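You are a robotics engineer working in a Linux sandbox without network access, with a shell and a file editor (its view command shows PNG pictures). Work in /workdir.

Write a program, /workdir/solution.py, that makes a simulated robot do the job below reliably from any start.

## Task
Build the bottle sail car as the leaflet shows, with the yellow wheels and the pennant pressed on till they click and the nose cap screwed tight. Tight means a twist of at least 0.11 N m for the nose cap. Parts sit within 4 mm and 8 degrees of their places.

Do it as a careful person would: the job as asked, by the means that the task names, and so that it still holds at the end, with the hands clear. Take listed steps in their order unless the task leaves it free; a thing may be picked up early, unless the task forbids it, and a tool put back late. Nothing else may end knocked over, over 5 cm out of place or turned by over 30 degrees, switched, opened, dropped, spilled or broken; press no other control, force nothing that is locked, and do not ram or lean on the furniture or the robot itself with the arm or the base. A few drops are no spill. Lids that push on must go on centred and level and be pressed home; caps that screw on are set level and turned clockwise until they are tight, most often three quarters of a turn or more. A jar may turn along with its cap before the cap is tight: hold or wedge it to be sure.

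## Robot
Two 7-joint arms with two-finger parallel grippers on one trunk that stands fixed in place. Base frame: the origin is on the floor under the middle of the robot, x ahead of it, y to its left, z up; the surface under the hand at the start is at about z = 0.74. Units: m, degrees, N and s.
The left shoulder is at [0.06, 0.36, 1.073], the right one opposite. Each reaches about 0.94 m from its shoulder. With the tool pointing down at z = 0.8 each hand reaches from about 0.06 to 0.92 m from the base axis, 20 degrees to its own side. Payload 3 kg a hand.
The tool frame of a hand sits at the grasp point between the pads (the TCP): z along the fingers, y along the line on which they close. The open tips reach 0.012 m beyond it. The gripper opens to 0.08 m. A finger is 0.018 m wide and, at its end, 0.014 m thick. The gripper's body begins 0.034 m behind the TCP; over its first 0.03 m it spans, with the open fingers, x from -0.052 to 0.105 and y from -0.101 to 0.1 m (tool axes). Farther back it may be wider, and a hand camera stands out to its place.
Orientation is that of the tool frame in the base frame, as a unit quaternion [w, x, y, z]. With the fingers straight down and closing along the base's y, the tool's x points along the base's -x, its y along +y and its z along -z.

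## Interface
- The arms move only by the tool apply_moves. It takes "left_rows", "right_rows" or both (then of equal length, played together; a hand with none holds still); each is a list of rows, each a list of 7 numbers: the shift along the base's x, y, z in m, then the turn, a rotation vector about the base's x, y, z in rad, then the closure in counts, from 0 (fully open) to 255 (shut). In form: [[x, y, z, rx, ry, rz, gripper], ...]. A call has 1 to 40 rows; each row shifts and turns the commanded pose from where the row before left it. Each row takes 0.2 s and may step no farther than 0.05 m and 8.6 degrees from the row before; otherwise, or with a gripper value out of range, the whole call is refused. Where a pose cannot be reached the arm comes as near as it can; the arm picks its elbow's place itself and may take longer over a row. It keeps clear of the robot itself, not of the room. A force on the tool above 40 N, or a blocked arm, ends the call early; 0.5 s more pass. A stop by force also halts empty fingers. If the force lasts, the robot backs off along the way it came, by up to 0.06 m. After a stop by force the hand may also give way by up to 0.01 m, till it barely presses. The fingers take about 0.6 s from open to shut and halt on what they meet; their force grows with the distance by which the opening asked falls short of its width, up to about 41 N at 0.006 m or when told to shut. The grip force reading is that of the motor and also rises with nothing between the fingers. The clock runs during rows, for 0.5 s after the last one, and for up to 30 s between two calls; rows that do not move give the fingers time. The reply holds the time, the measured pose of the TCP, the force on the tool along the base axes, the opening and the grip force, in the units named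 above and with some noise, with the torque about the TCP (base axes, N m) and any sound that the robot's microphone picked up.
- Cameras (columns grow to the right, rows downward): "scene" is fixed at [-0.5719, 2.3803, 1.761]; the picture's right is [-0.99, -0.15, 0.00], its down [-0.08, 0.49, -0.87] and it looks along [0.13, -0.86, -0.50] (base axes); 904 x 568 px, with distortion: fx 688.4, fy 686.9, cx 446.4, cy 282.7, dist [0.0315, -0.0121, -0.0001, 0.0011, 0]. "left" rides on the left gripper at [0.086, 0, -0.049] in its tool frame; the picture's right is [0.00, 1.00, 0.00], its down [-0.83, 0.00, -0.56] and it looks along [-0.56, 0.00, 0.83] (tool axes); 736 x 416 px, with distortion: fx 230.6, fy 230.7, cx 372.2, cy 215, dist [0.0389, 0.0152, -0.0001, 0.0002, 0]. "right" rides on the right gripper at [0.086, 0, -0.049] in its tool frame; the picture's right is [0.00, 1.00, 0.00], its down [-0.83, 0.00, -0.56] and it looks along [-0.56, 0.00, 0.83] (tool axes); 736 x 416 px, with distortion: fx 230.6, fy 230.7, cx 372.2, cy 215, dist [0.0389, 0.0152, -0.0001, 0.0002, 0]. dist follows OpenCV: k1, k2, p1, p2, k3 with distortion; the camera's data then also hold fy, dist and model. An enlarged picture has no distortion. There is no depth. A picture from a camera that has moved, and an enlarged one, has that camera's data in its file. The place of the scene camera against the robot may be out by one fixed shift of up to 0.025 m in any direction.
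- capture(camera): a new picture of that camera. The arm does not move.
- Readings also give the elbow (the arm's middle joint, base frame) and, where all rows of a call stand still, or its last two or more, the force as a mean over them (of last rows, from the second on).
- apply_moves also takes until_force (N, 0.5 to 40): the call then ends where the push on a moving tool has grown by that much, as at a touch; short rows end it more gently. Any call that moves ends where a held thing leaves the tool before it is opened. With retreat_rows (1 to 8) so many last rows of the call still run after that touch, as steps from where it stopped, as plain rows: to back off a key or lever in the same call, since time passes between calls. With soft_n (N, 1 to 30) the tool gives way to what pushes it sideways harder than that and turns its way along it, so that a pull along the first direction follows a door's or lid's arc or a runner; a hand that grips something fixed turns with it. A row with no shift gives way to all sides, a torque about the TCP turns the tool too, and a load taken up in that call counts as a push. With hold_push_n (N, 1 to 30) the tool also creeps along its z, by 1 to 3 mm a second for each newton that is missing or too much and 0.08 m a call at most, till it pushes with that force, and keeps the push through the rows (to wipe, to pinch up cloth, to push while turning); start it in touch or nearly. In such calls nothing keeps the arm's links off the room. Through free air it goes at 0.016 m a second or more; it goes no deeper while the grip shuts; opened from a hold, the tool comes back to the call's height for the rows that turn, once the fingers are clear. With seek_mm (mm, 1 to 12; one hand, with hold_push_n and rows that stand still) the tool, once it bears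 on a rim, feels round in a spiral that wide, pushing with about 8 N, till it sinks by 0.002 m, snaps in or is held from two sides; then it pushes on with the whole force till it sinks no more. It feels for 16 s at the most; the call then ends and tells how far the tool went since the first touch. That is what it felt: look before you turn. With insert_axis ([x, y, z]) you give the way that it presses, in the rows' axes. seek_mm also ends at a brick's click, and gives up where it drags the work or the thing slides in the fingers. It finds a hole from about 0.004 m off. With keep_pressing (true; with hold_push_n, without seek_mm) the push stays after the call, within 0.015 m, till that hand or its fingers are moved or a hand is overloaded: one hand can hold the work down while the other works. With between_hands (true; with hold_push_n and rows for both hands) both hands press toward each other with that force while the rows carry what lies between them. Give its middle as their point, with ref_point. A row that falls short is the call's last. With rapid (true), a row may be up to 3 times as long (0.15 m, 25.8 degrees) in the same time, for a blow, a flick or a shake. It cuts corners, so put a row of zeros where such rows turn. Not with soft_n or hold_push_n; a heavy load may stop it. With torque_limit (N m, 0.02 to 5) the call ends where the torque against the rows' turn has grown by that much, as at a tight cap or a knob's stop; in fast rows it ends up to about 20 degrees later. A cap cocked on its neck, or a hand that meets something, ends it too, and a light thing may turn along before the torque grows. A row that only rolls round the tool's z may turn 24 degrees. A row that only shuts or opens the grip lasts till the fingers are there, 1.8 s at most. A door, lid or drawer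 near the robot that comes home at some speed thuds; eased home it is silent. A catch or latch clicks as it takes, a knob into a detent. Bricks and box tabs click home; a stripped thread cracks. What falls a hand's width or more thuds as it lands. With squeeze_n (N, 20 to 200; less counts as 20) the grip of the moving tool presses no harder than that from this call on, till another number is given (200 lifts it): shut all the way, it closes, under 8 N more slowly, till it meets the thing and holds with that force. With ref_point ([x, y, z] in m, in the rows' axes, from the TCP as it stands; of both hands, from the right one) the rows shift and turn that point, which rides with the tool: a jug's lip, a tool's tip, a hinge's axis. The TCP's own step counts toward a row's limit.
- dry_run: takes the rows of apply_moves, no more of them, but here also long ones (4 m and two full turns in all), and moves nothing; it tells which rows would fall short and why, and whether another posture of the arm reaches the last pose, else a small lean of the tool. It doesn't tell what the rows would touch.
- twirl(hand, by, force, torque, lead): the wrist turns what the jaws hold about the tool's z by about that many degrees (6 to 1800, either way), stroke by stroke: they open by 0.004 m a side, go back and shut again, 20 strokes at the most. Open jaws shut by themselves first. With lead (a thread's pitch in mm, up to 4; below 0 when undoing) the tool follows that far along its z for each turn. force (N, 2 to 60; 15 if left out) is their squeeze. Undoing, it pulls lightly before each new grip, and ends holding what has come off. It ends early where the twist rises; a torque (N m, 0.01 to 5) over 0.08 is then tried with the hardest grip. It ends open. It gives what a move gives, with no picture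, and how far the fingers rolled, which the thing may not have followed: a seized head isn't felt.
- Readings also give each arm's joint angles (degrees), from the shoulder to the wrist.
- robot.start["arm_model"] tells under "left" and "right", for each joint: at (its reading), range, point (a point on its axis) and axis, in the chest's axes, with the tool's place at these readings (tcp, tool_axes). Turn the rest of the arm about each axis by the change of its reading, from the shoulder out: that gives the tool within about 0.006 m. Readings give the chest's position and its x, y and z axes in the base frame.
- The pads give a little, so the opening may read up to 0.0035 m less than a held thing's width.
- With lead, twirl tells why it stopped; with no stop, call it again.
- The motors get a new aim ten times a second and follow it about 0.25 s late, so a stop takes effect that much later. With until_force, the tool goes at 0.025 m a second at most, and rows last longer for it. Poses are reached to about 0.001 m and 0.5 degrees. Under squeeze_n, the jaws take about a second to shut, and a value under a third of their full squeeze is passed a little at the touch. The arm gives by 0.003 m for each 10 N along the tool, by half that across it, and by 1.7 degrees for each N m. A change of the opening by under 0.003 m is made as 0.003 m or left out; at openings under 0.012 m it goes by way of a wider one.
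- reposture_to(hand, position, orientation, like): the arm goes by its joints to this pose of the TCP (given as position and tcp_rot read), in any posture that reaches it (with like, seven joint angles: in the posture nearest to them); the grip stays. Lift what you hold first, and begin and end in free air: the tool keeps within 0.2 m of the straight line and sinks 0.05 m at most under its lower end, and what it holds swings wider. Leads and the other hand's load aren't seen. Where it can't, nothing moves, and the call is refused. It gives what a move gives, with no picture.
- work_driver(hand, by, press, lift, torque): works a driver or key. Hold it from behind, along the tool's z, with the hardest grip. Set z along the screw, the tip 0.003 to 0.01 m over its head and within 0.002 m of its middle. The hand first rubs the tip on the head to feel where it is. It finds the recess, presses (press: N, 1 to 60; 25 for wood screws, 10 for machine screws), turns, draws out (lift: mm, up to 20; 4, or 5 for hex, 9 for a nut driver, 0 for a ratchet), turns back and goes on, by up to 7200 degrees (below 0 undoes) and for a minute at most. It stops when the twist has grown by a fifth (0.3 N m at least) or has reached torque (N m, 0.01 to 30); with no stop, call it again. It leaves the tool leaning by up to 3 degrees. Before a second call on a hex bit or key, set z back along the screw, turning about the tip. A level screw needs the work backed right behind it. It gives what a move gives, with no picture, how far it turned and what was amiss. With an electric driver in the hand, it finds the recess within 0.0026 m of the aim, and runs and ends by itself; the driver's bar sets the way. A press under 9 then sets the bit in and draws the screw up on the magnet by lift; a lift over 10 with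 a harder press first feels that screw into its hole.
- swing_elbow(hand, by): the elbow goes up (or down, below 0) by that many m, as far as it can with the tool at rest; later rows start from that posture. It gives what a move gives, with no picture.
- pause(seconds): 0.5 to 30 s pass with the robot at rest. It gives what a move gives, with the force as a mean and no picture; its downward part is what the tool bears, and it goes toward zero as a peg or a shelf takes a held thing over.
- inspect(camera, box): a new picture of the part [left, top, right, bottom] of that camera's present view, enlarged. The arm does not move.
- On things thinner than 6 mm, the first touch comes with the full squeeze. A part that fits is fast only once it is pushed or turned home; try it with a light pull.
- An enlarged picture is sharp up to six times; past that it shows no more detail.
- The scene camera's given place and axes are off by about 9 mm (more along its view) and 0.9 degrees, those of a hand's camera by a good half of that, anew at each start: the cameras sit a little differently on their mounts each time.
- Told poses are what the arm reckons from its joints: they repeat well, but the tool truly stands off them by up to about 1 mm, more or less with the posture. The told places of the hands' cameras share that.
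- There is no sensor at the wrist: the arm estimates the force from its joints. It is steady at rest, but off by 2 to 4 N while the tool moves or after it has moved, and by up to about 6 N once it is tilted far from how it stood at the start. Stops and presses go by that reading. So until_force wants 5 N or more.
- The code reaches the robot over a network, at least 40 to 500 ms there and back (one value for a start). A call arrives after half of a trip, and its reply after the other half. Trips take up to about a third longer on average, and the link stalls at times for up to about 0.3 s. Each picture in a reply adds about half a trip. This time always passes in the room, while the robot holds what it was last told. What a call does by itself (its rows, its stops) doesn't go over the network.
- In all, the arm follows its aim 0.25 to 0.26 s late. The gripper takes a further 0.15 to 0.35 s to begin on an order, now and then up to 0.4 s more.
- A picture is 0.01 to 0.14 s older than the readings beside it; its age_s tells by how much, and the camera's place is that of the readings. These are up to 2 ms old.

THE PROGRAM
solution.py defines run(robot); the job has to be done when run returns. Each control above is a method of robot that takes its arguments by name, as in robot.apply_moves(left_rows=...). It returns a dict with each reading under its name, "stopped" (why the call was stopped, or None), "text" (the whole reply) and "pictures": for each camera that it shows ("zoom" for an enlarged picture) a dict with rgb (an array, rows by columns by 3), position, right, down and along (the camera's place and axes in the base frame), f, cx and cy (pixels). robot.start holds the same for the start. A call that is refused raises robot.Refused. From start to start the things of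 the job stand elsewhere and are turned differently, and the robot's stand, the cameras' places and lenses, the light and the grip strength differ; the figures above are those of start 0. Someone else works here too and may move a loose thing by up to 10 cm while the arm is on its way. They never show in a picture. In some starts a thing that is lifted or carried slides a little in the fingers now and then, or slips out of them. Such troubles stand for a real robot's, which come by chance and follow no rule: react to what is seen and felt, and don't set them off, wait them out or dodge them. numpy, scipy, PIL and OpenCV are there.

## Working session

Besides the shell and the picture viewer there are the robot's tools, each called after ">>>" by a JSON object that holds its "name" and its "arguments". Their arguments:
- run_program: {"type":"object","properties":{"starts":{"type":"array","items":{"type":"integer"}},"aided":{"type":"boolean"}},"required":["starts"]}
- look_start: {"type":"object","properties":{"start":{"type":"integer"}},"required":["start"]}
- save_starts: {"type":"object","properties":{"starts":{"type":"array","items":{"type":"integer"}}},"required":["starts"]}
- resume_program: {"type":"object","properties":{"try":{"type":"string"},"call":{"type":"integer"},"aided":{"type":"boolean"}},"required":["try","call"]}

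Start 0 reads:
t: 0.0
left_position: [0.5055, 0.2294, 0.9969]
left_tcp_rot: [0.0, 0.0, 1.0, 0.0]
left_ft_force: [0.0, 0.0, 0.0]
left_torque: [0.0, 0.0, 0.0]
left_width: 0.08
left_grasp_force: 0.0
left_joint angles: [10.6, -8.6, 5.7, 140.2, 1.2, 48.3, 15.5]
left_elbow: [0.092, 0.3461, 1.398]
right_position: [0.5354, -0.2215, 1.0397]
right_tcp_rot: [0.0, 0.0, 1.0, 0.0]
right_ft_force: [0.0, 0.0, 0.0]
right_torque: [0.0, 0.0, 0.0]
right_width: 0.08
right_grasp_force: 0.0
right_joint angles: [11.1, -6.9, 5.1, 131.4, 0.7, 55.4, 15.7]
right_elbow: [0.1019, -0.344, 1.3971]
chest position: [0.0, 0.0001, 1.0732]
chest axes: [[1.0, 0.0, 0.0], [0.0, 1.0, 0.0], [0.0, 0.0, 1.0]]
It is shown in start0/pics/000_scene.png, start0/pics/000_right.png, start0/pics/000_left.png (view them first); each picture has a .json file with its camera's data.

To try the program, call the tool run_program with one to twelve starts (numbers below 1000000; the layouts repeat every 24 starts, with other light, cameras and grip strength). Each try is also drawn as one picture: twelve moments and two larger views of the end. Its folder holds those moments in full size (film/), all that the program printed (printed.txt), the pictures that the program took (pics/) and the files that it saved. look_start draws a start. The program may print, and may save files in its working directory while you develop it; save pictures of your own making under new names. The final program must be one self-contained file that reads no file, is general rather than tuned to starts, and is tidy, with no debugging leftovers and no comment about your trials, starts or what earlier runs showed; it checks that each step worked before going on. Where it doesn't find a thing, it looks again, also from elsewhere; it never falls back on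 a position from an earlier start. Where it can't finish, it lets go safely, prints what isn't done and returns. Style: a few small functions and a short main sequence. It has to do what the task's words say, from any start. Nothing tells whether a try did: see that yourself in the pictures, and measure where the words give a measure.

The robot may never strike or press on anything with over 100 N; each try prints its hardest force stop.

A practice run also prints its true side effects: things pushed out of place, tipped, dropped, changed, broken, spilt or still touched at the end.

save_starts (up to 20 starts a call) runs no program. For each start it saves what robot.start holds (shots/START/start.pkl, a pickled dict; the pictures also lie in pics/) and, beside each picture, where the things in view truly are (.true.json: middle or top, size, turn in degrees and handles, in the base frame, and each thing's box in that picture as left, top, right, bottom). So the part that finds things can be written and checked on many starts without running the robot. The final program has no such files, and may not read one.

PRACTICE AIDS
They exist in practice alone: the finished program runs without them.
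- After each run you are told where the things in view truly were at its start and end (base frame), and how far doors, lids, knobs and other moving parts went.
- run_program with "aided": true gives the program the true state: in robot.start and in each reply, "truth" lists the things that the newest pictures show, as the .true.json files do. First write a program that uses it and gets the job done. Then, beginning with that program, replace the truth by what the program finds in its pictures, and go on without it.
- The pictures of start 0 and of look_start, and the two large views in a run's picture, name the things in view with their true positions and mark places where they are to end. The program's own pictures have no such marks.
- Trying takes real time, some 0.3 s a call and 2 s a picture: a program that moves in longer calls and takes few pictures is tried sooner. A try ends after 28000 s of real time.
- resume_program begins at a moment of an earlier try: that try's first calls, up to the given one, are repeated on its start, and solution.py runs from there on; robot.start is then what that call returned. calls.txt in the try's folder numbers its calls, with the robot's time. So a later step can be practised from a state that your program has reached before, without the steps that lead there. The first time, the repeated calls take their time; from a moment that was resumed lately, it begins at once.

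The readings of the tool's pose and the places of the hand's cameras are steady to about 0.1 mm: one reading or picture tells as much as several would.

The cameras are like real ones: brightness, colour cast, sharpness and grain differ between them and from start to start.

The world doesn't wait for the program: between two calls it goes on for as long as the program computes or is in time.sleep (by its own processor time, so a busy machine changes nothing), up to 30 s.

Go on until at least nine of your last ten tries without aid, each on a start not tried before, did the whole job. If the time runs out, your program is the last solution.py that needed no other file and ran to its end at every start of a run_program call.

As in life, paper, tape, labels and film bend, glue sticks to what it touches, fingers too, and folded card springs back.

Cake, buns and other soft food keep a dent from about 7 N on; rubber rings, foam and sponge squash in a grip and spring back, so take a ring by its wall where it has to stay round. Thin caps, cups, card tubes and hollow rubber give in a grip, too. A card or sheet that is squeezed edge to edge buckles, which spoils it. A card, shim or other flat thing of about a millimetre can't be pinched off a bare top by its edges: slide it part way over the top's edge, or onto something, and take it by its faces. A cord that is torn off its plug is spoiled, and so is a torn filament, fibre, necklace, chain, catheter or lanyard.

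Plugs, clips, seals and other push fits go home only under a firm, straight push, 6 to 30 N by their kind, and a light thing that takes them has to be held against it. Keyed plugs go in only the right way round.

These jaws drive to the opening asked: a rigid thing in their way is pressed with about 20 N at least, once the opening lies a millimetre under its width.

```bash
cd /workdir; ls -laR . | head -50; cat start0/pics/*.json; nproc; free -g; python3 -c "import numpy, scipy, cv2, PIL; print(numpy.__version__, scipy.__version__, cv2.__version__, PIL.__version__)"; python3 --version
```

```text
.:
total 16
drwxr-xr-x  4 agent agent 4096 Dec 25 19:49 .
drwxr-xr-x 22 root  root  4096 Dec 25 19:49 ..
drwxr-xr-x  2 agent agent 4096 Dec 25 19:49 pics
drwxr-xr-x  3 agent agent 4096 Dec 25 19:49 start0

./pics:
total 8
drwxr-xr-x 2 agent agent 4096 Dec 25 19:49 .
drwxr-xr-x 4 agent agent 4096 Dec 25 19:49 ..

./start0:
total 12
drwxr-xr-x 3 agent agent 4096 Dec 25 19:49 .
drwxr-xr-x 4 agent agent 4096 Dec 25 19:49 ..
drwxr-xr-x 2 agent agent 4096 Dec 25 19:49 pics

./start0/pics:
total 1476
drwxr-xr-x 2 agent agent   4096 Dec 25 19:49 .
drwxr-xr-x 3 agent agent   4096 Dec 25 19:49 ..
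-rw-r--r-- 1 agent agent    274 Jan  1  1970 000_left.json
-rw-r--r-- 1 agent agent 412887 Jan  1  1970 000_left.png
-rw-r--r-- 1 agent agent    271 Jan  1  1970 000_right.json
-rw-r--r-- 1 agent agent 362730 Jan  1  1970 000_right.png
-rw-r--r-- 1 agent agent    278 Jan  1  1970 000_scene.json
-rw-r--r-- 1 agent agent 712676 Jan  1  1970 000_scene.png
{"position": [0.4193, 0.2284, 1.0464], "right": [-0.0012, 1.0, -0.0002], "down": [0.8272, 0.0011, 0.5619], "along": [0.5619, 0.0006, -0.8272], "f": 230.6, "cx": 372.2, "cy": 215.0, "fy": 230.7, "dist": [0.0389, 0.0152, -0.0001, 0.0002, 0], "model": "radial", "age_s": 0.019}{"position": [0.4498, -0.2217, 1.0879], "right": [-0.0008, 1.0, 0.0002], "down": [0.8271, 0.0006, 0.562], "along": [0.562, 0.0006, -0.8271], "f": 230.6, "cx": 372.2, "cy": 215.0, "fy": 230.7, "dist": [0.0389, 0.0152, -0.0001, 0.0002, 0], "model": "radial", "age_s": 0.03}{"position": [-0.5719, 2.3803, 1.761], "right": [-0.9882, -0.1534, 0.0], "down": [-0.0766, 0.4936, -0.8663], "along": [0.1329, -0.8561, -0.4995], "f": 688.4, "cx": 446.4, "cy": 282.7, "fy": 686.9, "dist": [0.0315, -0.0121, -0.0001, 0.0011, 0], "model": "radial", "age_s": 0.027}2
               total        used        free      shared  buff/cache   available
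Mem:               3           0           3           0           0           3
Swap:              0           0           0
2.3.5 1.16.1 4.12.0 12.3.0
Python 3.13.15
```

View /workdir/start0/pics/000_scene.png

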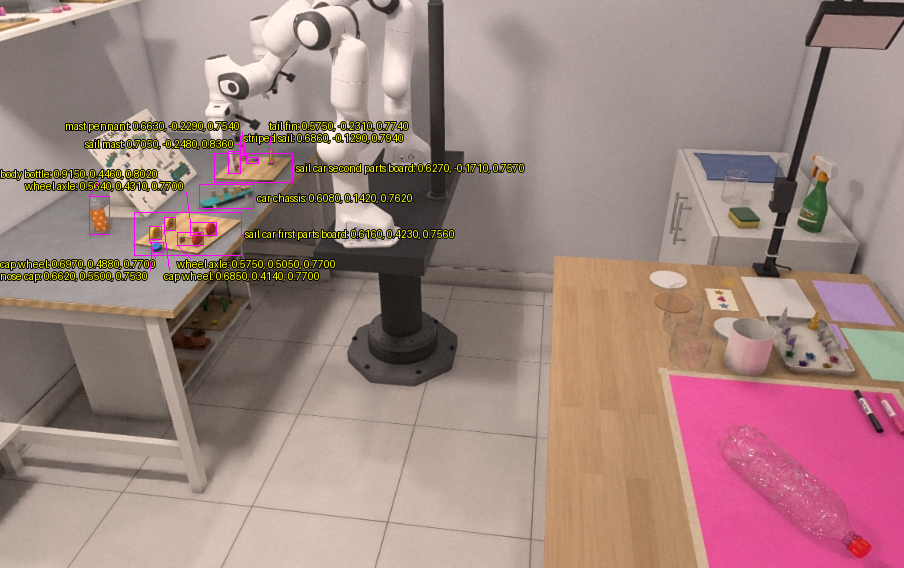

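View /workdir/start0/pics/000_right.png

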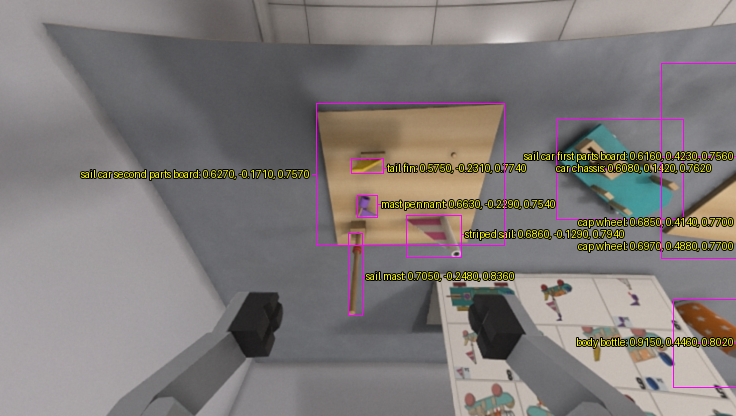

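View /workdir/start0/pics/000_left.png

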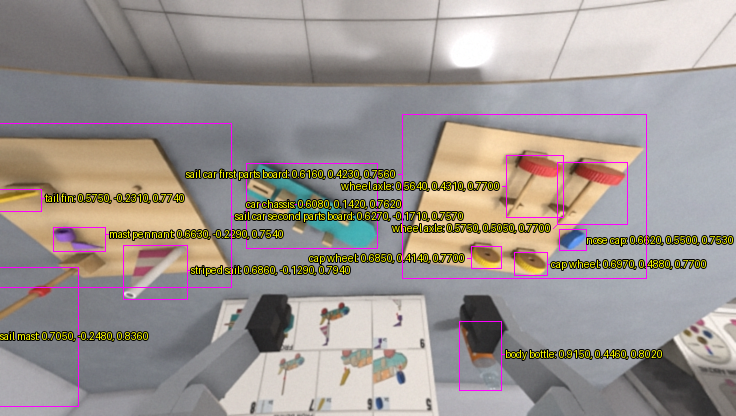

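>>> {"name": "save_starts", "arguments": {"starts": [0,1,2,3,4,5,6,7,8,9,10,11]}}

```text
shots/0: start.pkl, pics/000_scene.true.json, pics/000_right.true.json, pics/000_left.true.json
shots/1: start.pkl, pics/000_scene.true.json, pics/000_right.true.json, pics/000_left.true.json
shots/2: start.pkl, pics/000_scene.true.json, pics/000_right.true.json, pics/000_left.true.json
shots/3: start.pkl, pics/000_scene.true.json, pics/000_right.true.json, pics/000_left.true.json
shots/4: start.pkl, pics/000_scene.true.json, pics/000_right.true.json, pics/000_left.true.json
shots/5: start.pkl, pics/000_scene.true.json, pics/000_right.true.json, pics/000_left.true.json
shots/6: start.pkl, pics/000_scene.true.json, pics/000_right.true.json, pics/000_left.true.json
shots/7: start.pkl, pics/000_scene.true.json, pics/000_right.true.json, pics/000_left.true.json
shots/8: start.pkl, pics/000_scene.true.json, pics/000_right.true.json, pics/000_left.true.json
shots/9: start.pkl, pics/000_scene.true.json, pics/000_right.true.json, pics/000_left.true.json
shots/10: start.pkl, pics/000_scene.true.json, pics/000_right.true.json, pics/000_left.true.json
shots/11: start.pkl, pics/000_scene.true.json, pics/000_right.true.json, pics/000_left.true.json
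```

```bash
cd /workdir; ls shots/0 shots/0/pics; python3 -c "
import json
for c in ['scene','left','right']:
    d=json.load(open(f'shots/0/pics/000_{c}.true.json'))
    print(c)
    for t in (d if isinstance(d,list) else d.items()): print('  ',t)
import pickle
s=pickle.load(open('shots/0/start.pkl','rb'))
for k,v in s.items():
    if k!='pictures': print(k, v)
print({k:list(v.keys()) for k,v in s['pictures'].items()})
"
```

```text
shots/0:
pics
start.pkl

shots/0/pics:
000_left.json
000_left.png
000_left.true.json
000_right.json
000_right.png
000_right.true.json
000_scene.json
000_scene.png
000_scene.true.json
scene
   ('time_s', 0.0)
   ('things', [{'name': 'car chassis', 'centre': [0.608, 0.142, 0.762], 'size': [0.2, 0.06, 0.043], 'yaw': -125.0, 'tilt': 0, 'foot_top_z': [0.74, 0.783], 'box': [199, 184, 253, 208]}, {'name': 'wheel axle', 'centre': [0.575, 0.505, 0.77], 'size': [0.042, 0.042, 0.084], 'yaw': -99.0, 'tilt': 90, 'foot_top_z': [0.749, 0.791], 'box': [177, 232, 203, 245]}, {'name': 'wheel axle', 'centre': [0.564, 0.431, 0.77], 'size': [0.042, 0.042, 0.084], 'yaw': -99.0, 'tilt': 90, 'foot_top_z': [0.749, 0.791], 'box': [190, 222, 216, 235]}, {'name': 'body bottle', 'centre': [0.915, 0.446, 0.802], 'size': [0.044, 0.044, 0.125], 'yaw': -50.0, 'tilt': 0, 'foot_top_z': [0.74, 0.865], 'box': [89, 196, 109, 234]}, {'name': 'sail mast', 'centre': [0.705, -0.248, 0.836], 'size': [0.015, 0.015, 0.175], 'yaw': -88.0, 'tilt': 0, 'foot_top_z': [0.749, 0.924], 'box': [240, 136, 244, 155]}, {'name': 'striped sail', 'centre': [0.686, -0.129, 0.794], 'size': [0.073, 0.013, 0.092], 'yaw': -88.0, 'tilt': 2, 'foot_top_z': [0.747, 0.841], 'box': [228, 151, 240, 173]}, {'name': 'tail fin', 'centre': [0.575, -0.231, 0.774], 'size': [0.044, 0.004, 0.05], 'yaw': -88.0, 'tilt':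 0, 'foot_top_z': [0.749, 0.799], 'box': [269, 149, 273, 162]}, {'name': 'cap wheel', 'centre': [0.697, 0.488, 0.77], 'size': [0.042, 0.042, 0.012], 'yaw': -99.0, 'tilt': 90, 'foot_top_z': [0.747, 0.792], 'box': [149, 226, 161, 239]}, {'name': 'cap wheel', 'centre': [0.685, 0.414, 0.77], 'size': [0.042, 0.042, 0.012], 'yaw': -99.0, 'tilt': 90, 'foot_top_z': [0.747, 0.792], 'box': [164, 217, 175, 230]}, {'name': 'nose cap', 'centre': [0.662, 0.55, 0.753], 'size': [0.032, 0.032, 0.013], 'yaw': -45.0, 'tilt': 25, 'foot_top_z': [0.737, 0.768], 'box': [151, 242, 163, 252]}, {'name': 'mast pennant', 'centre': [0.663, -0.229, 0.754], 'size': [0.042, 0.016, 0.04], 'yaw': 70.0, 'tilt': 90, 'foot_top_z': [0.742, 0.766], 'box': [246, 157, 258, 163]}, {'name': 'sail car second parts board', 'centre': [0.627, -0.171, 0.757], 'size': [0.25, 0.24, 0.035], 'yaw': -88.0, 'tilt': 0, 'foot_top_z': [0.74, 0.775], 'box': [214, 153, 292, 182]}, {'name': 'sail car first parts board', 'centre': [0.616, 0.423, 0.756], 'size': [0.25, 0.24, 0.032], 'yaw': -99.0, 'tilt': 0, 'foot_top_z': [0.74, 0.772], 'box': [134, 212, 241, 255]}])
left
   ('time_s', 0.0)
   ('things', [{'name': 'car chassis', 'centre': [0.608, 0.142, 0.762], 'size': [0.2, 0.06, 0.043], 'yaw': -125.0, 'tilt': 0, 'foot_top_z': [0.74, 0.783], 'box': [246, 163, 377, 248]}, {'name': 'wheel axle', 'centre': [0.575, 0.505, 0.77], 'size': [0.042, 0.042, 0.084], 'yaw': -99.0, 'tilt': 90, 'foot_top_z': [0.749, 0.791], 'box': [557, 162, 627, 224]}, {'name': 'wheel axle', 'centre': [0.564, 0.431, 0.77], 'size': [0.042, 0.042, 0.084], 'yaw': -99.0, 'tilt': 90, 'foot_top_z': [0.749, 0.791], 'box': [506, 155, 563, 217]}, {'name': 'body bottle', 'centre': [0.915, 0.446, 0.802], 'size': [0.044, 0.044, 0.125], 'yaw': -50.0, 'tilt': 0, 'foot_top_z':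 [0.74, 0.865], 'box': [459, 321, 501, 390]}, {'name': 'sail mast', 'centre': [0.705, -0.248, 0.836], 'size': [0.015, 0.015, 0.175], 'yaw': -88.0, 'tilt': 0, 'foot_top_z': [0.749, 0.924], 'box': [-156, 267, 78, 406]}, {'name': 'striped sail', 'centre': [0.686, -0.129, 0.794], 'size': [0.073, 0.013, 0.092], 'yaw': -88.0, 'tilt': 2, 'foot_top_z': [0.747, 0.841], 'box': [123, 245, 187, 299]}, {'name': 'tail fin', 'centre': [0.575, -0.231, 0.774], 'size': [0.044, 0.004, 0.05], 'yaw': -88.0, 'tilt': 0, 'foot_top_z': [0.749, 0.799], 'box': [-61, 189, 41, 211]}, {'name': 'cap wheel', 'centre': [0.697, 0.488, 0.77], 'size': [0.042, 0.042, 0.012], 'yaw': -99.0, 'tilt': 90, 'foot_top_z': [0.747, 0.792], 'box': [514, 252, 547, 275]}, {'name': 'cap wheel', 'centre': [0.685, 0.414, 0.77], 'size': [0.042, 0.042, 0.012], 'yaw': -99.0, 'tilt': 90, 'foot_top_z': [0.747, 0.792], 'box': [471, 246, 501, 268]}, {'name': 'nose cap', 'centre': [0.662, 0.55, 0.753], 'size': [0.032, 0.032, 0.013], 'yaw': -45.0, 'tilt': 25, 'foot_top_z': [0.737, 0.768], 'box': [559, 229, 586, 250]}, {'name': 'mast pennant', 'centre': [0.663, -0.229, 0.754], 'size': [0.042, 0.016, 0.04], 'yaw': 70.0, 'tilt': 90, 'foot_top_z': [0.742, 0.766], 'box': [53, 227, 105, 251]}, {'name': 'sail car second parts board', 'centre': [0.627, -0.171, 0.757], 'size': [0.25, 0.24, 0.035], 'yaw': -88.0, 'tilt': 0, 'foot_top_z': [0.74, 0.775], 'box': [-112, 123, 231, 287]}, {'name': 'sail car first parts board', 'centre': [0.616, 0.423, 0.756], 'size': [0.25, 0.24, 0.032], 'yaw': -99.0, 'tilt': 0, 'foot_top_z': [0.74, 0.772], 'box': [402, 114, 646, 278]}])
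right
   ('time_s', 0.0)
   ('things', [{'name': 'car chassis', 'centre': [0.608, 0.142, 0.762], 'size': [0.2, 0.06, 0.043], 'yaw': -125.0, 'tilt': 0, 'foot_top_z': [0.74, 0.783], 'box': [556, 119, 683, 219]}, {'name': 'wheel axle', 'centre': [0.575, 0.505, 0.77], 'size': [0.042, 0.042, 0.084], 'yaw': -99.0, 'tilt': 90, 'foot_top_z': [0.749, 0.791]}, {'name': 'wheel axle', 'centre': [0.564, 0.431, 0.77], 'size': [0.042, 0.042, 0.084], 'yaw': -99.0, 'tilt': 90, 'foot_top_z': [0.749, 0.791]}, {'name': 'body bottle', 'centre': [0.915, 0.446, 0.802], 'size': [0.044, 0.044, 0.125], 'yaw': -50.0, 'tilt': 0, 'foot_top_z': [0.74, 0.865], 'box': [673, 299, 806, 387]}, {'name': 'sail mast', 'centre': [0.705, -0.248, 0.836], 'size': [0.015, 0.015, 0.175], 'yaw': -88.0, 'tilt': 0, 'foot_top_z': [0.749, 0.924], 'box': [348, 233, 362, 315]}, {'name': 'striped sail', 'centre': [0.686, -0.129, 0.794], 'size': [0.073, 0.013, 0.092], 'yaw': -88.0, 'tilt': 2, 'foot_top_z': [0.747, 0.841], 'box': [406, 215, 461, 257]}, {'name': 'tail fin', 'centre': [0.575, -0.231, 0.774], 'size': [0.044, 0.004, 0.05], 'yaw': -88.0, 'tilt': 0, 'foot_top_z': [0.749, 0.799], 'box': [351, 158, 383, 173]}, {'name': 'cap wheel', 'centre': [0.697, 0.488, 0.77], 'size': [0.042, 0.042, 0.012], 'yaw': -99.0, 'tilt': 90, 'foot_top_z': [0.747, 0.792], 'box': [851, 226, 881, 243]}, {'name': 'cap wheel', 'centre': [0.685, 0.414, 0.77], 'size': [0.042, 0.042, 0.012], 'yaw': -99.0, 'tilt': 90, 'foot_top_z': [0.747, 0.792], 'box': [783, 218, 867, 243]}, {'name': 'nose cap', 'centre': [0.662, 0.55, 0.753], 'size': [0.032, 0.032, 0.013], 'yaw': -45.0, 'tilt': 25, 'foot_top_z': [0.737, 0.768]}, {'name': 'mast pennant', 'centre': [0.663, -0.229, 0.754], 'size': [0.042, 0.016, 0.04], 'yaw': 70.0, 'tilt': 90, 'foot_top_z': [0.742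, 0.766], 'box': [357, 195, 377, 217]}, {'name': 'sail car second parts board', 'centre': [0.627, -0.171, 0.757], 'size': [0.25, 0.24, 0.035], 'yaw': -88.0, 'tilt': 0, 'foot_top_z': [0.74, 0.775], 'box': [316, 103, 504, 245]}, {'name': 'sail car first parts board', 'centre': [0.616, 0.423, 0.756], 'size': [0.25, 0.24, 0.032], 'yaw': -99.0, 'tilt': 0, 'foot_top_z': [0.74, 0.772], 'box': [661, 63, 895, 258]}])
stopped None
text t: 0.0
left_position: [0.5055, 0.2294, 0.9969]
left_tcp_rot: [0.0, 0.0, 1.0, 0.0]
left_ft_force: [0.0, 0.0, 0.0]
left_torque: [0.0, 0.0, 0.0]
left_width: 0.08
left_grasp_force: 0.0
left_joint angles: [10.6, -8.6, 5.7, 140.2, 1.2, 48.3, 15.5]
left_elbow: [0.092, 0.3461, 1.398]
right_position: [0.5354, -0.2215, 1.0397]
right_tcp_rot: [0.0, 0.0, 1.0, 0.0]
right_ft_force: [0.0, 0.0, 0.0]
right_torque: [0.0, 0.0, 0.0]
right_width: 0.08
right_grasp_force: 0.0
right_joint angles: [11.1, -6.9, 5.1, 131.4, 0.7, 55.4, 15.7]
right_elbow: [0.1019, -0.344, 1.3971]
chest position: [0.0, 0.0001, 1.0732]
chest axes: [[1.0, 0.0, 0.0], [0.0, 1.0, 0.0], [0.0, 0.0, 1.0]]
t 0.0
left_position [0.5055, 0.2294, 0.9969]
left_tcp_rot [0.0, 0.0, 1.0, 0.0]
left_ft_force [0.0, 0.0, 0.0]
left_torque [0.0, 0.0, 0.0]
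left_width 0.08
left_grasp_force 0.0
left_joint angles [10.6, -8.6, 5.7, 140.2, 1.2, 48.3, 15.5]
left_elbow [0.092, 0.3461, 1.398]
right_position [0.5354, -0.2215, 1.0397]
right_tcp_rot [0.0, 0.0, 1.0, 0.0]
right_ft_force [0.0, 0.0, 0.0]
right_torque [0.0, 0.0, 0.0]
right_width 0.08
right_grasp_force 0.0
right_joint angles [11.1, -6.9, 5.1, 131.4, 0.7, 55.4, 15.7]
right_elbow [0.1019, -0.344, 1.3971]
chest position [0.0, 0.0001, 1.0732]
chest axes [[1.0, 0.0, 0.0], [0.0, 1.0, 0.0], [0.0, 0.0, 1.0]]
arm_model {'left': {'at': [10.57, -8.57, 5.72, 140.22, 1.15, 48.33, 15.48], 'range': [[-164.0, 164.0], [-99.0, 99.0], [-164.0, 164.0], [6.0, 174.0], [-164.0, 164.0], [-33.0, 179.0], [-209.0, 119.0]], 'point': [[0.06, 0.36, 0.0], [0.06, 0.36, 0.0], [0.0137, 0.3686, 0.3125], [0.092, 0.3457, 0.3247], [0.4208, 0.253, 0.1309], [0.4208, 0.253, 0.1309], [0.5056, 0.2295, 0.0239]], 'axis': [[0.0, 0.0, -1.0], [0.1835, 0.983, 0.0], [0.1465, -0.0273, -0.9888], [0.2794, 0.9601, 0.0149], [-0.7197, 0.1992, 0.6651], [0.2666, 0.9638, -0.0001], [0.0003, 0.0001, 1.0]], 'slides': [False, False, False, False, False, False, False], 'tcp': [0.5055, 0.2295, -0.0761], 'tool_axes': [[-1.0, -0.0003, 0.0003], [-0.0003, 1.0, -0.0001], [-0.0003, -0.0001, -1.0]]}, 'right': {'at': [11.08, -6.88, 5.06, 131.44, 0.75, 55.41, 15.67], 'range': [[-164.0, 164.0], [-99.0, 99.0], [-164.0, 164.0], [6.0, 174.0], [-164.0, 164.0], [-33.0, 179.0], [-209.0, 119.0]], 'point': [[0.06, -0.36, 0.0], [0.06, -0.36, 0.0], [0.0229, -0.3673, 0.3137], [0.1015, -0.3445, 0.3236], [0.4507, -0.2454, 0.1735], [0.4507, -0.2454, 0.1735], [0.5354, -0.2216, 0.0665]], 'axis': [[0.0, 0.0, 1.0], [-0.1921, 0.9814, 0.0], [-0.1175, -0.023, 0.9928], [-0.2772, 0.9607, -0.0106], [0.7926, 0.2225, -0.5677], [-0.2701, 0.9628, 0.0002], [0.0, 0.0002, -1.0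]], 'slides': [False, False, False, False, False, False, False], 'tcp': [0.5354, -0.2215, -0.0335], 'tool_axes': [[-1.0, -0.0001, 0.0], [-0.0001, 1.0, 0.0002], [0.0, 0.0002, -1.0]]}}
{'scene': ['position', 'right', 'down', 'along', 'f', 'cx', 'cy', 'fy', 'dist', 'model', 'age_s', 'rgb'], 'right': ['position', 'right', 'down', 'along', 'f', 'cx', 'cy', 'fy', 'dist', 'model', 'age_s', 'rgb'], 'left': ['position', 'right', 'down', 'along', 'f', 'cx', 'cy', 'fy', 'dist', 'model', 'age_s', 'rgb']}
```

>>> {"name": "save_starts", "arguments": {"starts": [12,13,14,15,16,17,18,19,20,21,22,23]}}

```text
shots/12: start.pkl, pics/000_scene.true.json, pics/000_right.true.json, pics/000_left.true.json
shots/13: start.pkl, pics/000_scene.true.json, pics/000_right.true.json, pics/000_left.true.json
shots/14: start.pkl, pics/000_scene.true.json, pics/000_right.true.json, pics/000_left.true.json
shots/15: start.pkl, pics/000_scene.true.json, pics/000_right.true.json, pics/000_left.true.json
shots/16: start.pkl, pics/000_scene.true.json, pics/000_right.true.json, pics/000_left.true.json
shots/17: start.pkl, pics/000_scene.true.json, pics/000_right.true.json, pics/000_left.true.json
shots/18: start.pkl, pics/000_scene.true.json, pics/000_right.true.json, pics/000_left.true.json
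shots/19: start.pkl, pics/000_scene.true.json, pics/000_right.true.json, pics/000_left.true.json
shots/20: start.pkl, pics/000_scene.true.json, pics/000_right.true.json, pics/000_left.true.json
shots/21: start.pkl, pics/000_scene.true.json, pics/000_right.true.json, pics/000_left.true.json
shots/22: start.pkl, pics/000_scene.true.json, pics/000_right.true.json, pics/000_left.true.json
shots/23: start.pkl, pics/000_scene.true.json, pics/000_right.true.json, pics/000_left.true.json
```

```bash
cd /workdir; cat > truths.py <<'E'
import json,pickle
def load(s):
    out={}
    for c in ['scene','left','right']:
        d=json.load(open(f'shots/{s}/pics/000_{c}.true.json'))
        for t in d['things']:
            out[(t['name'],tuple(t['centre']))]=t
    return list(out.values())
if __name__=='__main__':
  for s in range(24):
    st=pickle.load(open(f'shots/{s}/start.pkl','rb'))
    print('==',s, st['left_position'], st['right_position'], st['chest position'])
    for t in sorted(load(s),key=lambda t:t['name']):
        print('  %-14s'%t['name'][-14:],t['centre'],t['size'],t['yaw'],t['tilt'],t['foot_top_z'])
E
python3 truths.py | head -150
```

```text
== 0 [0.5055, 0.2294, 0.9969] [0.5354, -0.2215, 1.0397] [0.0, 0.0001, 1.0732]
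  body bottle    [0.915, 0.446, 0.802] [0.044, 0.044, 0.125] -50.0 0 [0.74, 0.865]
  cap wheel      [0.697, 0.488, 0.77] [0.042, 0.042, 0.012] -99.0 90 [0.747, 0.792]
  cap wheel      [0.685, 0.414, 0.77] [0.042, 0.042, 0.012] -99.0 90 [0.747, 0.792]
  car chassis    [0.608, 0.142, 0.762] [0.2, 0.06, 0.043] -125.0 0 [0.74, 0.783]
  mast pennant   [0.663, -0.229, 0.754] [0.042, 0.016, 0.04] 70.0 90 [0.742, 0.766]
  nose cap       [0.662, 0.55, 0.753] [0.032, 0.032, 0.013] -45.0 25 [0.737, 0.768]
  st parts board [0.616, 0.423, 0.756] [0.25, 0.24, 0.032] -99.0 0 [0.74, 0.772]
  nd parts board [0.627, -0.171, 0.757] [0.25, 0.24, 0.035] -88.0 0 [0.74, 0.775]
  sail mast      [0.705, -0.248, 0.836] [0.015, 0.015, 0.175] -88.0 0 [0.749, 0.924]
  striped sail   [0.686, -0.129, 0.794] [0.073, 0.013, 0.092] -88.0 2 [0.747, 0.841]
  tail fin       [0.575, -0.231, 0.774] [0.044, 0.004, 0.05] -88.0 0 [0.749, 0.799]
  wheel axle     [0.575, 0.505, 0.77] [0.042, 0.042, 0.084] -99.0 90 [0.749, 0.791]
  wheel axle     [0.564, 0.431, 0.77] [0.042, 0.042, 0.084] -99.0 90 [0.749, 0.791]
== 1 [0.6498, 0.1944, 0.9953] [0.4956, -0.2945, 1.0122] [0.0001, -0.0001, 1.0731]
  body bottle    [0.547, 0.1, 0.802] [0.044, 0.044, 0.125] -83.0 0 [0.74, 0.865]
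  cap wheel      [0.81, 0.34, 0.77] [0.042, 0.042, 0.012] -98.0 90 [0.747, 0.792]
  cap wheel      [0.799, 0.266, 0.77] [0.042, 0.042, 0.012] -98.0 90 [0.747, 0.792]
  car chassis    [0.685, 0.002, 0.762] [0.2, 0.06, 0.043] -112.0 0 [0.74, 0.783]
  leaflet        [1.009, 0.022, 0.873] [0.42, 0.193, 0.265] -84.0 0 [0.74, 1.005]
  mast pennant   [0.543, -0.118, 0.745] [0.042, 0.016, 0.04] 3.0 90 [0.733, 0.757]
  nose cap       [0.555, 0.021, 0.746] [0.032, 0.032, 0.013] 124.0 0 [0.74, 0.753]
  st parts board [0.73, 0.274, 0.756] [0.25, 0.24, 0.032] -98.0 0 [0.74, 0.772]
  nd parts board [0.675, -0.295, 0.757] [0.25, 0.24, 0.035] -87.0 0 [0.74, 0.775]
  sail mast      [0.752, -0.371, 0.837] [0.015, 0.015, 0.175] -87.0 1 [0.749, 0.924]
  striped sail   [0.733, -0.253, 0.794] [0.073, 0.013, 0.092] -87.0 2 [0.747, 0.841]
  tail fin       [0.623, -0.356, 0.774] [0.044, 0.004, 0.05] -87.0 0 [0.749, 0.799]
  wheel axle     [0.688, 0.356, 0.77] [0.042, 0.042, 0.084] -98.0 90 [0.749, 0.791]
  wheel axle     [0.677, 0.282, 0.77] [0.042, 0.042, 0.084] -98.0 90 [0.749, 0.791]
== 2 [0.5974, 0.2133, 1.0887] [0.4869, -0.1624, 1.0387] [-0.0001, 0.0, 1.073]
  body bottle    [0.588, 0.315, 0.811] [0.044, 0.044, 0.125] 161.0 0 [0.749, 0.874]
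  cap wheel      [0.774, 0.428, 0.77] [0.042, 0.042, 0.012] -103.0 90 [0.747, 0.792]
  cap wheel      [0.757, 0.355, 0.77] [0.042, 0.042, 0.012] -103.0 90 [0.747, 0.792]
  car chassis    [0.679, 0.097, 0.762] [0.2, 0.06, 0.043] -82.0 0 [0.74, 0.783]
  mast pennant   [0.571, -0.051, 0.745] [0.042, 0.016, 0.04] -133.0 90 [0.733, 0.757]
  nose cap       [0.572, 0.081, 0.746] [0.032, 0.032, 0.013] 82.0 0 [0.74, 0.753]
  st parts board [0.688, 0.37, 0.756] [0.25, 0.24, 0.032] -103.0 0 [0.74, 0.772]
  nd parts board [0.677, -0.274, 0.757] [0.25, 0.24, 0.035] -108.0 0 [0.74, 0.775]
  sail mast      [0.721, -0.373, 0.837] [0.015, 0.015, 0.175] -108.0 1 [0.749, 0.924]
  striped sail   [0.746, -0.256, 0.794] [0.073, 0.013, 0.092] -108.0 2 [0.747, 0.841]
  tail fin       [0.606, -0.312, 0.774] [0.044, 0.004, 0.05] -108.0 0 [0.749, 0.799]
  wheel axle     [0.654, 0.455, 0.77] [0.042, 0.042, 0.084] -103.0 90 [0.749, 0.791]
  wheel axle     [0.637, 0.382, 0.77] [0.042, 0.042, 0.084] -103.0 90 [0.749, 0.791]
== 3 [0.573, 0.1624, 0.9985] [0.5447, -0.2941, 1.0358] [0.0002, -0.0001, 1.073]
  body bottle    [0.646, 0.278, 0.802] [0.044, 0.044, 0.125] 60.0 0 [0.74, 0.865]
  cap wheel      [0.903, 0.346, 0.77] [0.042, 0.042, 0.012] -95.0 90 [0.747, 0.792]
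  cap wheel      [0.896, 0.271, 0.77] [0.042, 0.042, 0.012] -95.0 90 [0.747, 0.792]
  car chassis    [0.753, 0.017, 0.762] [0.2, 0.06, 0.043] -70.0 0 [0.74, 0.783]
  mast pennant   [0.644, -0.126, 0.748] [0.042, 0.016, 0.04] -163.0 113 [0.73, 0.766]
  nose cap       [0.744, 0.169, 0.755] [0.032, 0.032, 0.013] -158.0 0 [0.749, 0.762]
  st parts board [0.826, 0.276, 0.756] [0.25, 0.24, 0.032] -95.0 0 [0.74, 0.772]
  nd parts board [0.756, -0.258, 0.757] [0.25, 0.24, 0.035] -86.0 0 [0.74, 0.775]
  sail mast      [0.835, -0.332, 0.837] [0.015, 0.015, 0.175] -86.0 1 [0.749, 0.924]
  striped sail   [0.813, -0.215, 0.794] [0.073, 0.013, 0.092] -86.0 2 [0.747, 0.841]
  tail fin       [0.706, -0.32, 0.774] [0.044, 0.004, 0.05] -86.0 0 [0.749, 0.799]
  wheel axle     [0.78, 0.355, 0.77] [0.042, 0.042, 0.084] -95.0 90 [0.749, 0.791]
  wheel axle     [0.773, 0.28, 0.77] [0.042, 0.042, 0.084] -95.0 90 [0.749, 0.791]
== 4 [0.5992, 0.1788, 0.9973] [0.5574, -0.3166, 1.0079] [-0.0001, -0.0001, 1.073]
  body bottle    [0.869, 0.1, 0.802] [0.044, 0.044, 0.125] -154.0 0 [0.74, 0.865]
  cap wheel      [0.789, 0.351, 0.77] [0.042, 0.042, 0.012] -92.0 90 [0.747, 0.792]
  cap wheel      [0.786, 0.276, 0.77] [0.042, 0.042, 0.012] -92.0 90 [0.747, 0.792]
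  car chassis    [0.743, -0.05, 0.762] [0.2, 0.06, 0.043] -87.0 0 [0.74, 0.783]
  mast pennant   [0.791, -0.21, 0.75] [0.042, 0.016, 0.04] -20.0 85 [0.739, 0.76]
  nose cap       [0.815, 0.205, 0.755] [0.032, 0.032, 0.013] -21.0 0 [0.749, 0.762]
  st parts board [0.716, 0.277, 0.756] [0.25, 0.24, 0.032] -92.0 0 [0.74, 0.772]
  nd parts board [0.756, -0.344, 0.757] [0.25, 0.24, 0.035] -86.0 0 [0.74, 0.775]
  sail mast      [0.837, -0.418, 0.836] [0.015, 0.015, 0.175] -86.0 0 [0.749, 0.924]
  striped sail   [0.814, -0.301, 0.794] [0.073, 0.013, 0.092] -86.0 2 [0.747, 0.841]
  tail fin       [0.706, -0.405, 0.774] [0.044, 0.004, 0.05] -86.0 0 [0.749, 0.799]
  wheel axle     [0.666, 0.354, 0.77] [0.042, 0.042, 0.084] -92.0 90 [0.749, 0.791]
  wheel axle     [0.663, 0.279, 0.77] [0.042, 0.042, 0.084] -92.0 90 [0.749, 0.791]
== 5 [0.3674, 0.6458, 1.0425] [0.5301, -0.2061, 1.07] [0.0001, -0.0001, 1.0729]
  body bottle    [0.593, 0.221, 0.802] [0.044, 0.044, 0.125] -72.0 0 [0.74, 0.865]
  cap wheel      [0.829, 0.389, 0.77] [0.042, 0.042, 0.012] -91.0 90 [0.747, 0.792]
  cap wheel      [0.828, 0.314, 0.77] [0.042, 0.042, 0.012] -91.0 90 [0.747, 0.792]
  car chassis    [0.724, 0.04, 0.762] [0.2, 0.06, 0.043] -76.0 0 [0.74, 0.783]
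  mast pennant   [0.637, -0.123, 0.754] [0.042, 0.016, 0.04] -23.0 90 [0.742, 0.766]
  nose cap       [0.902, 0.514, 0.746] [0.032, 0.032, 0.013] -29.0 0 [0.74, 0.753]
  nd parts board [0.739, -0.219, 0.757] [0.25, 0.24, 0.035] -92.0 0 [0.74, 0.775]
  sail mast      [0.81, -0.301, 0.837] [0.015, 0.015, 0.175] -92.0 1 [0.749, 0.924]
  striped sail   [0.8, -0.182, 0.794] [0.073, 0.013, 0.092] -92.0 2 [0.747, 0.841]
  tail fin       [0.682, -0.276, 0.774] [0.044, 0.004, 0.05] -92.0 0 [0.749, 0.799]
  wheel axle     [0.706, 0.388, 0.77] [0.042, 0.042, 0.084] -91.0 90 [0.749, 0.791]
  wheel axle     [0.705, 0.313, 0.77] [0.042, 0.042, 0.084] -91.0 90 [0.749, 0.791]
== 6 [0.5703, 0.1895, 1.0805] [0.5773, -0.3314, 0.9946] [-0.0001, 0.0, 1.0729]
  body bottle    [0.824, 0.066, 0.802] [0.044, 0.044, 0.125] -118.0 0 [0.74, 0.865]
  cap wheel      [0.735, 0.396, 0.77] [0.042, 0.042, 0.012] -87.0 90 [0.747, 0.792]
  cap wheel      [0.739, 0.321, 0.77] [0.042, 0.042, 0.012] -87.0 90 [0.747, 0.792]
  car chassis    [0.662, 0.045, 0.762] [0.2, 0.06, 0.043] -94.0 0 [0.74, 0.783]
  mast pennant   [0.718, -0.21, 0.754] [0.042, 0.016, 0.04] -122.0 90 [0.742, 0.766]
  nose cap       [0.68, 0.518, 0.746] [0.032, 0.032, 0.013] -85.0 0 [0.74, 0.753]
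  st parts board [0.669, 0.316, 0.756] [0.25, 0.24, 0.032] -87.0 0 [0.74, 0.772]
  nd parts board [0.718, -0.269, 0.757] [0.25, 0.24, 0.035] -91.0 0 [0.74, 0.775]
  sail mast      [0.792, -0.35, 0.836] [0.015, 0.015, 0.175] -91.0 0 [0.749, 0.924]
  striped sail   [0.778, -0.231, 0.794] [0.073, 0.013, 0.092] -91.0 2 [0.747, 0.841]
  tail fin       [0.662, -0.326, 0.774] [0.044, 0.004, 0.05] -91.0 0 [0.749, 0.799]
  wheel axle     [0.612, 0.388, 0.77] [0.042, 0.042, 0.084] -87.0 90 [0.749, 0.791]
  wheel axle     [0.616, 0.313, 0.77] [0.042, 0.042, 0.084] -87.0 90 [0.749, 0.791]
== 7 [0.5419, 0.1932, 1.067] [0.5491, -0.2104, 1.037] [-0.0, 0.0, 1.0729]
  body bottle    [0.799, 0.611, 0.802] [0.044, 0.044, 0.125] -125.0 0 [0.74, 0.865]
  cap wheel      [0.817, 0.396, 0.77] [0.042, 0.042, 0.012] -94.0 90 [0.747, 0.792]
  cap wheel      [0.811, 0.322, 0.77] [0.042, 0.042, 0.012] -94.0 90 [0.747, 0.792]
  car chassis    [0.765, 0.064, 0.762] [0.2, 0.06, 0.043] -65.0 0 [0.74, 0.783]
  mast pennant   [0.886, -0.306, 0.745] [0.042, 0.016, 0.04] 87.0 90 [0.733, 0.757]
  nose cap       [0.873, 0.02, 0.746] [0.032, 0.032, 0.013] -91.0 0 [0.74, 0.753]
  st parts board [0.741, 0.326, 0.756] [0.25, 0.24, 0.032] -94.0 0 [0.74, 0.772]
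  nd parts board [0.705, -0.228, 0.757] [0.25, 0.24, 0.035] -96.0 0 [0.74, 0.775]
  sail mast      [0.771, -0.314, 0.837] [0.015, 0.015, 0.175] -96.0 1 [0.749, 0.924]
  striped sail   [0.769, -0.195, 0.794] [0.073, 0.013, 0.092] -96.0 2 [0.747, 0.841]
  tail fin       [0.645, -0.28, 0.774] [0.044, 0.004, 0.05] -96.0 0 [0.749, 0.799]
  wheel axle     [0.694, 0.404, 0.77] [0.042, 0.042, 0.084] -94.0 90 [0.749, 0.791]
  wheel axle     [0.688, 0.33, 0.77] [0.042, 0.042, 0.084] -94.0 90 [0.749, 0.791]
== 8 [0.4635, 0.2673, 1.0183] [0.6204, -0.2063, 1.0113] [0.0001, 0.0002, 1.0729]
  body bottle    [0.613, 0.206, 0.802] [0.044, 0.044, 0.125] -69.0 0 [0.74, 0.865]
  cap wheel      [0.765, 0.479, 0.77] [0.042, 0.042, 0.012] -99.0 90 [0.747, 0.792]
  cap wheel      [0.753, 0.405, 0.77] [0.042, 0.042, 0.012] -99.0 90 [0.747, 0.792]
  car chassis    [0.719, 0.123, 0.762] [0.2, 0.06, 0.043] -82.0 0 [0.74, 0.783]
  mast pennant   [0.554, -0.151, 0.754] [0.042, 0.016, 0.04] 175.0 90 [0.742, 0.766]
  nose cap       [0.615, 0.0, 0.746] [0.032, 0.032, 0.013] 6.0 0 [0.74, 0.753]
  st parts board [0.684, 0.415, 0.756] [0.25, 0.24, 0.032] -99.0 0 [0.74, 0.772]
  nd parts board [0.658, -0.194, 0.757] [0.25, 0.24, 0.035] -80.0 0 [0.74, 0.775]
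  sail mast      [0.745, -0.26, 0.836] [0.015, 0.015, 0.175] -80.0 0 [0.749, 0.924]
  striped sail   [0.711, -0.145, 0.794] [0.073, 0.013, 0.092] -80.0 2 [0.747, 0.841]
  tail fin       [0.613, -0.26, 0.774] [0.044, 0.004, 0.05] -80.0 0 [0.749, 0.799]
  wheel axle     [0.643, 0.497, 0.77] [0.042, 0.042, 0.084] -99.0 90 [0.749, 0.791]
  wheel axle     [0.632, 0.423, 0.77] [0.042, 0.042, 0.084] -99.0 90 [0.749, 0.791]
== 9 [0.5727, 0.2388, 1.0143] [0.5142, -0.2721, 1.021] [0.0, 0.0, 1.0729]
  body bottle    [0.61, 0.133, 0.802] [0.044, 0.044, 0.125] 27.0 0 [0.74, 0.865]
  cap wheel      [0.774, 0.389, 0.77] [0.042, 0.042, 0.012] -106.0 90 [0.747, 0.792]
  cap wheel      [0.754, 0.316, 0.77] [0.042, 0.042, 0.012] -106.0 90 [0.747, 0.792]
  car chassis    [0.67, -0.028, 0.762] [0.2, 0.06, 0.043] -85.0 0 [0.74, 0.783]
  mast pennant   [0.573, 0.02, 0.745] [0.042, 0.016, 0.04] -148.0 90 [0.733, 0.757]
  nose cap       [0.861, 0.099, 0.746] [0.032, 0.032, 0.013] 89.0 0 [0.74, 0.753]
  st parts board [0.686, 0.334, 0.756] [0.25, 0.24, 0.032] -106.0 0 [0.74, 0.772]
  nd parts board [0.688, -0.316, 0.757] [0.25, 0.24, 0.035] -102.0 0 [0.74, 0.775]
  sail mast      [0.743, -0.41, 0.837] [0.015, 0.015, 0.175] -102.0 1 [0.749, 0.924]
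  striped sail   [0.755, -0.291, 0.794] [0.073, 0.013, 0.092] -102.0 2 [0.747, 0.841]
  tail fin       [0.622, -0.362, 0.774] [0.044, 0.004, 0.05] -102.0 0 [0.749, 0.799]
  wheel axle     [0.655, 0.421, 0.77] [0.042, 0.042, 0.084] -106.0 90 [0.749, 0.791]
  wheel axle     [0.635, 0.349, 0.77] [0.042, 0.042, 0.084] -106.0 90 [0.749, 0.791]
== 10 [0.6448, 0.267, 1.0314] [0.5145, -0.1987, 1.0936] [0.0, 0.0002, 1.073]
  body bottle    [0.623, 0.234, 0.811] [0.044, 0.044, 0.125] 10.0 0 [0.749, 0.874]
  cap wheel      [0.664, 0.443, 0.77] [0.042, 0.042, 0.012] -75.0 90 [0.747, 0.792]
  cap wheel      [0.683, 0.37, 0.77] [0.042, 0.042, 0.012] -75.0 90 [0.747, 0.792]
  car chassis    [0.64, 0.056, 0.762] [0.2, 0.06, 0.043] -124.0 0 [0.74, 0.783]
  leaflet        [0.934, 0.068, 0.873] [0.42, 0.193, 0.265] -93.0 0 [0.74, 1.005]
  mast pennant   [0.48, -0.014, 0.745] [0.042, 0.016, 0.04] 174.0 90 [0.733, 0.757]
  nose cap       [0.547, 0.471, 0.752] [0.032, 0.032, 0.013] 66.0 23 [0.737, 0.767]
  st parts board [0.616, 0.351, 0.756] [0.25, 0.24, 0.032] -75.0 0 [0.74, 0.772]
  nd parts board [0.644, -0.278, 0.757] [0.25, 0.24, 0.035] -118.0 0 [0.74, 0.775]Traceback (most recent call last):
  File "/workdir/truths.py", line 14, in <module>
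    print('  %-14s'%t['name'][-14:],t['centre'],t['size'],t['yaw'],t['tilt'],t['foot_top_z'])
    ~~~~~^^^^^^^^^^^^^^^^^^^^^^^^^^^^^^^^^^^^^^^^^^^^^^^^^^^^^^^^^^^^^^^^^^^^^^^^^^^^^^^^^^^^
BrokenPipeError: [Errno 32] Broken pipe
```

```bash
cd /workdir; python3 -c "
from PIL import Image
for k in range(2):
    W=Image.new('RGB',(736*2,416*4))
    for i,s in enumerate(range(1+4*k,5+4*k)):
        W.paste(Image.open(f'shots/{s}/pics/000_right.png'),(0,416*i))
        W.paste(Image.open(f'shots/{s}/pics/000_left.png'),(736,416*i))
    W.save(f'/tmp/m{k}.png')
"
```

```text
(no output)
```

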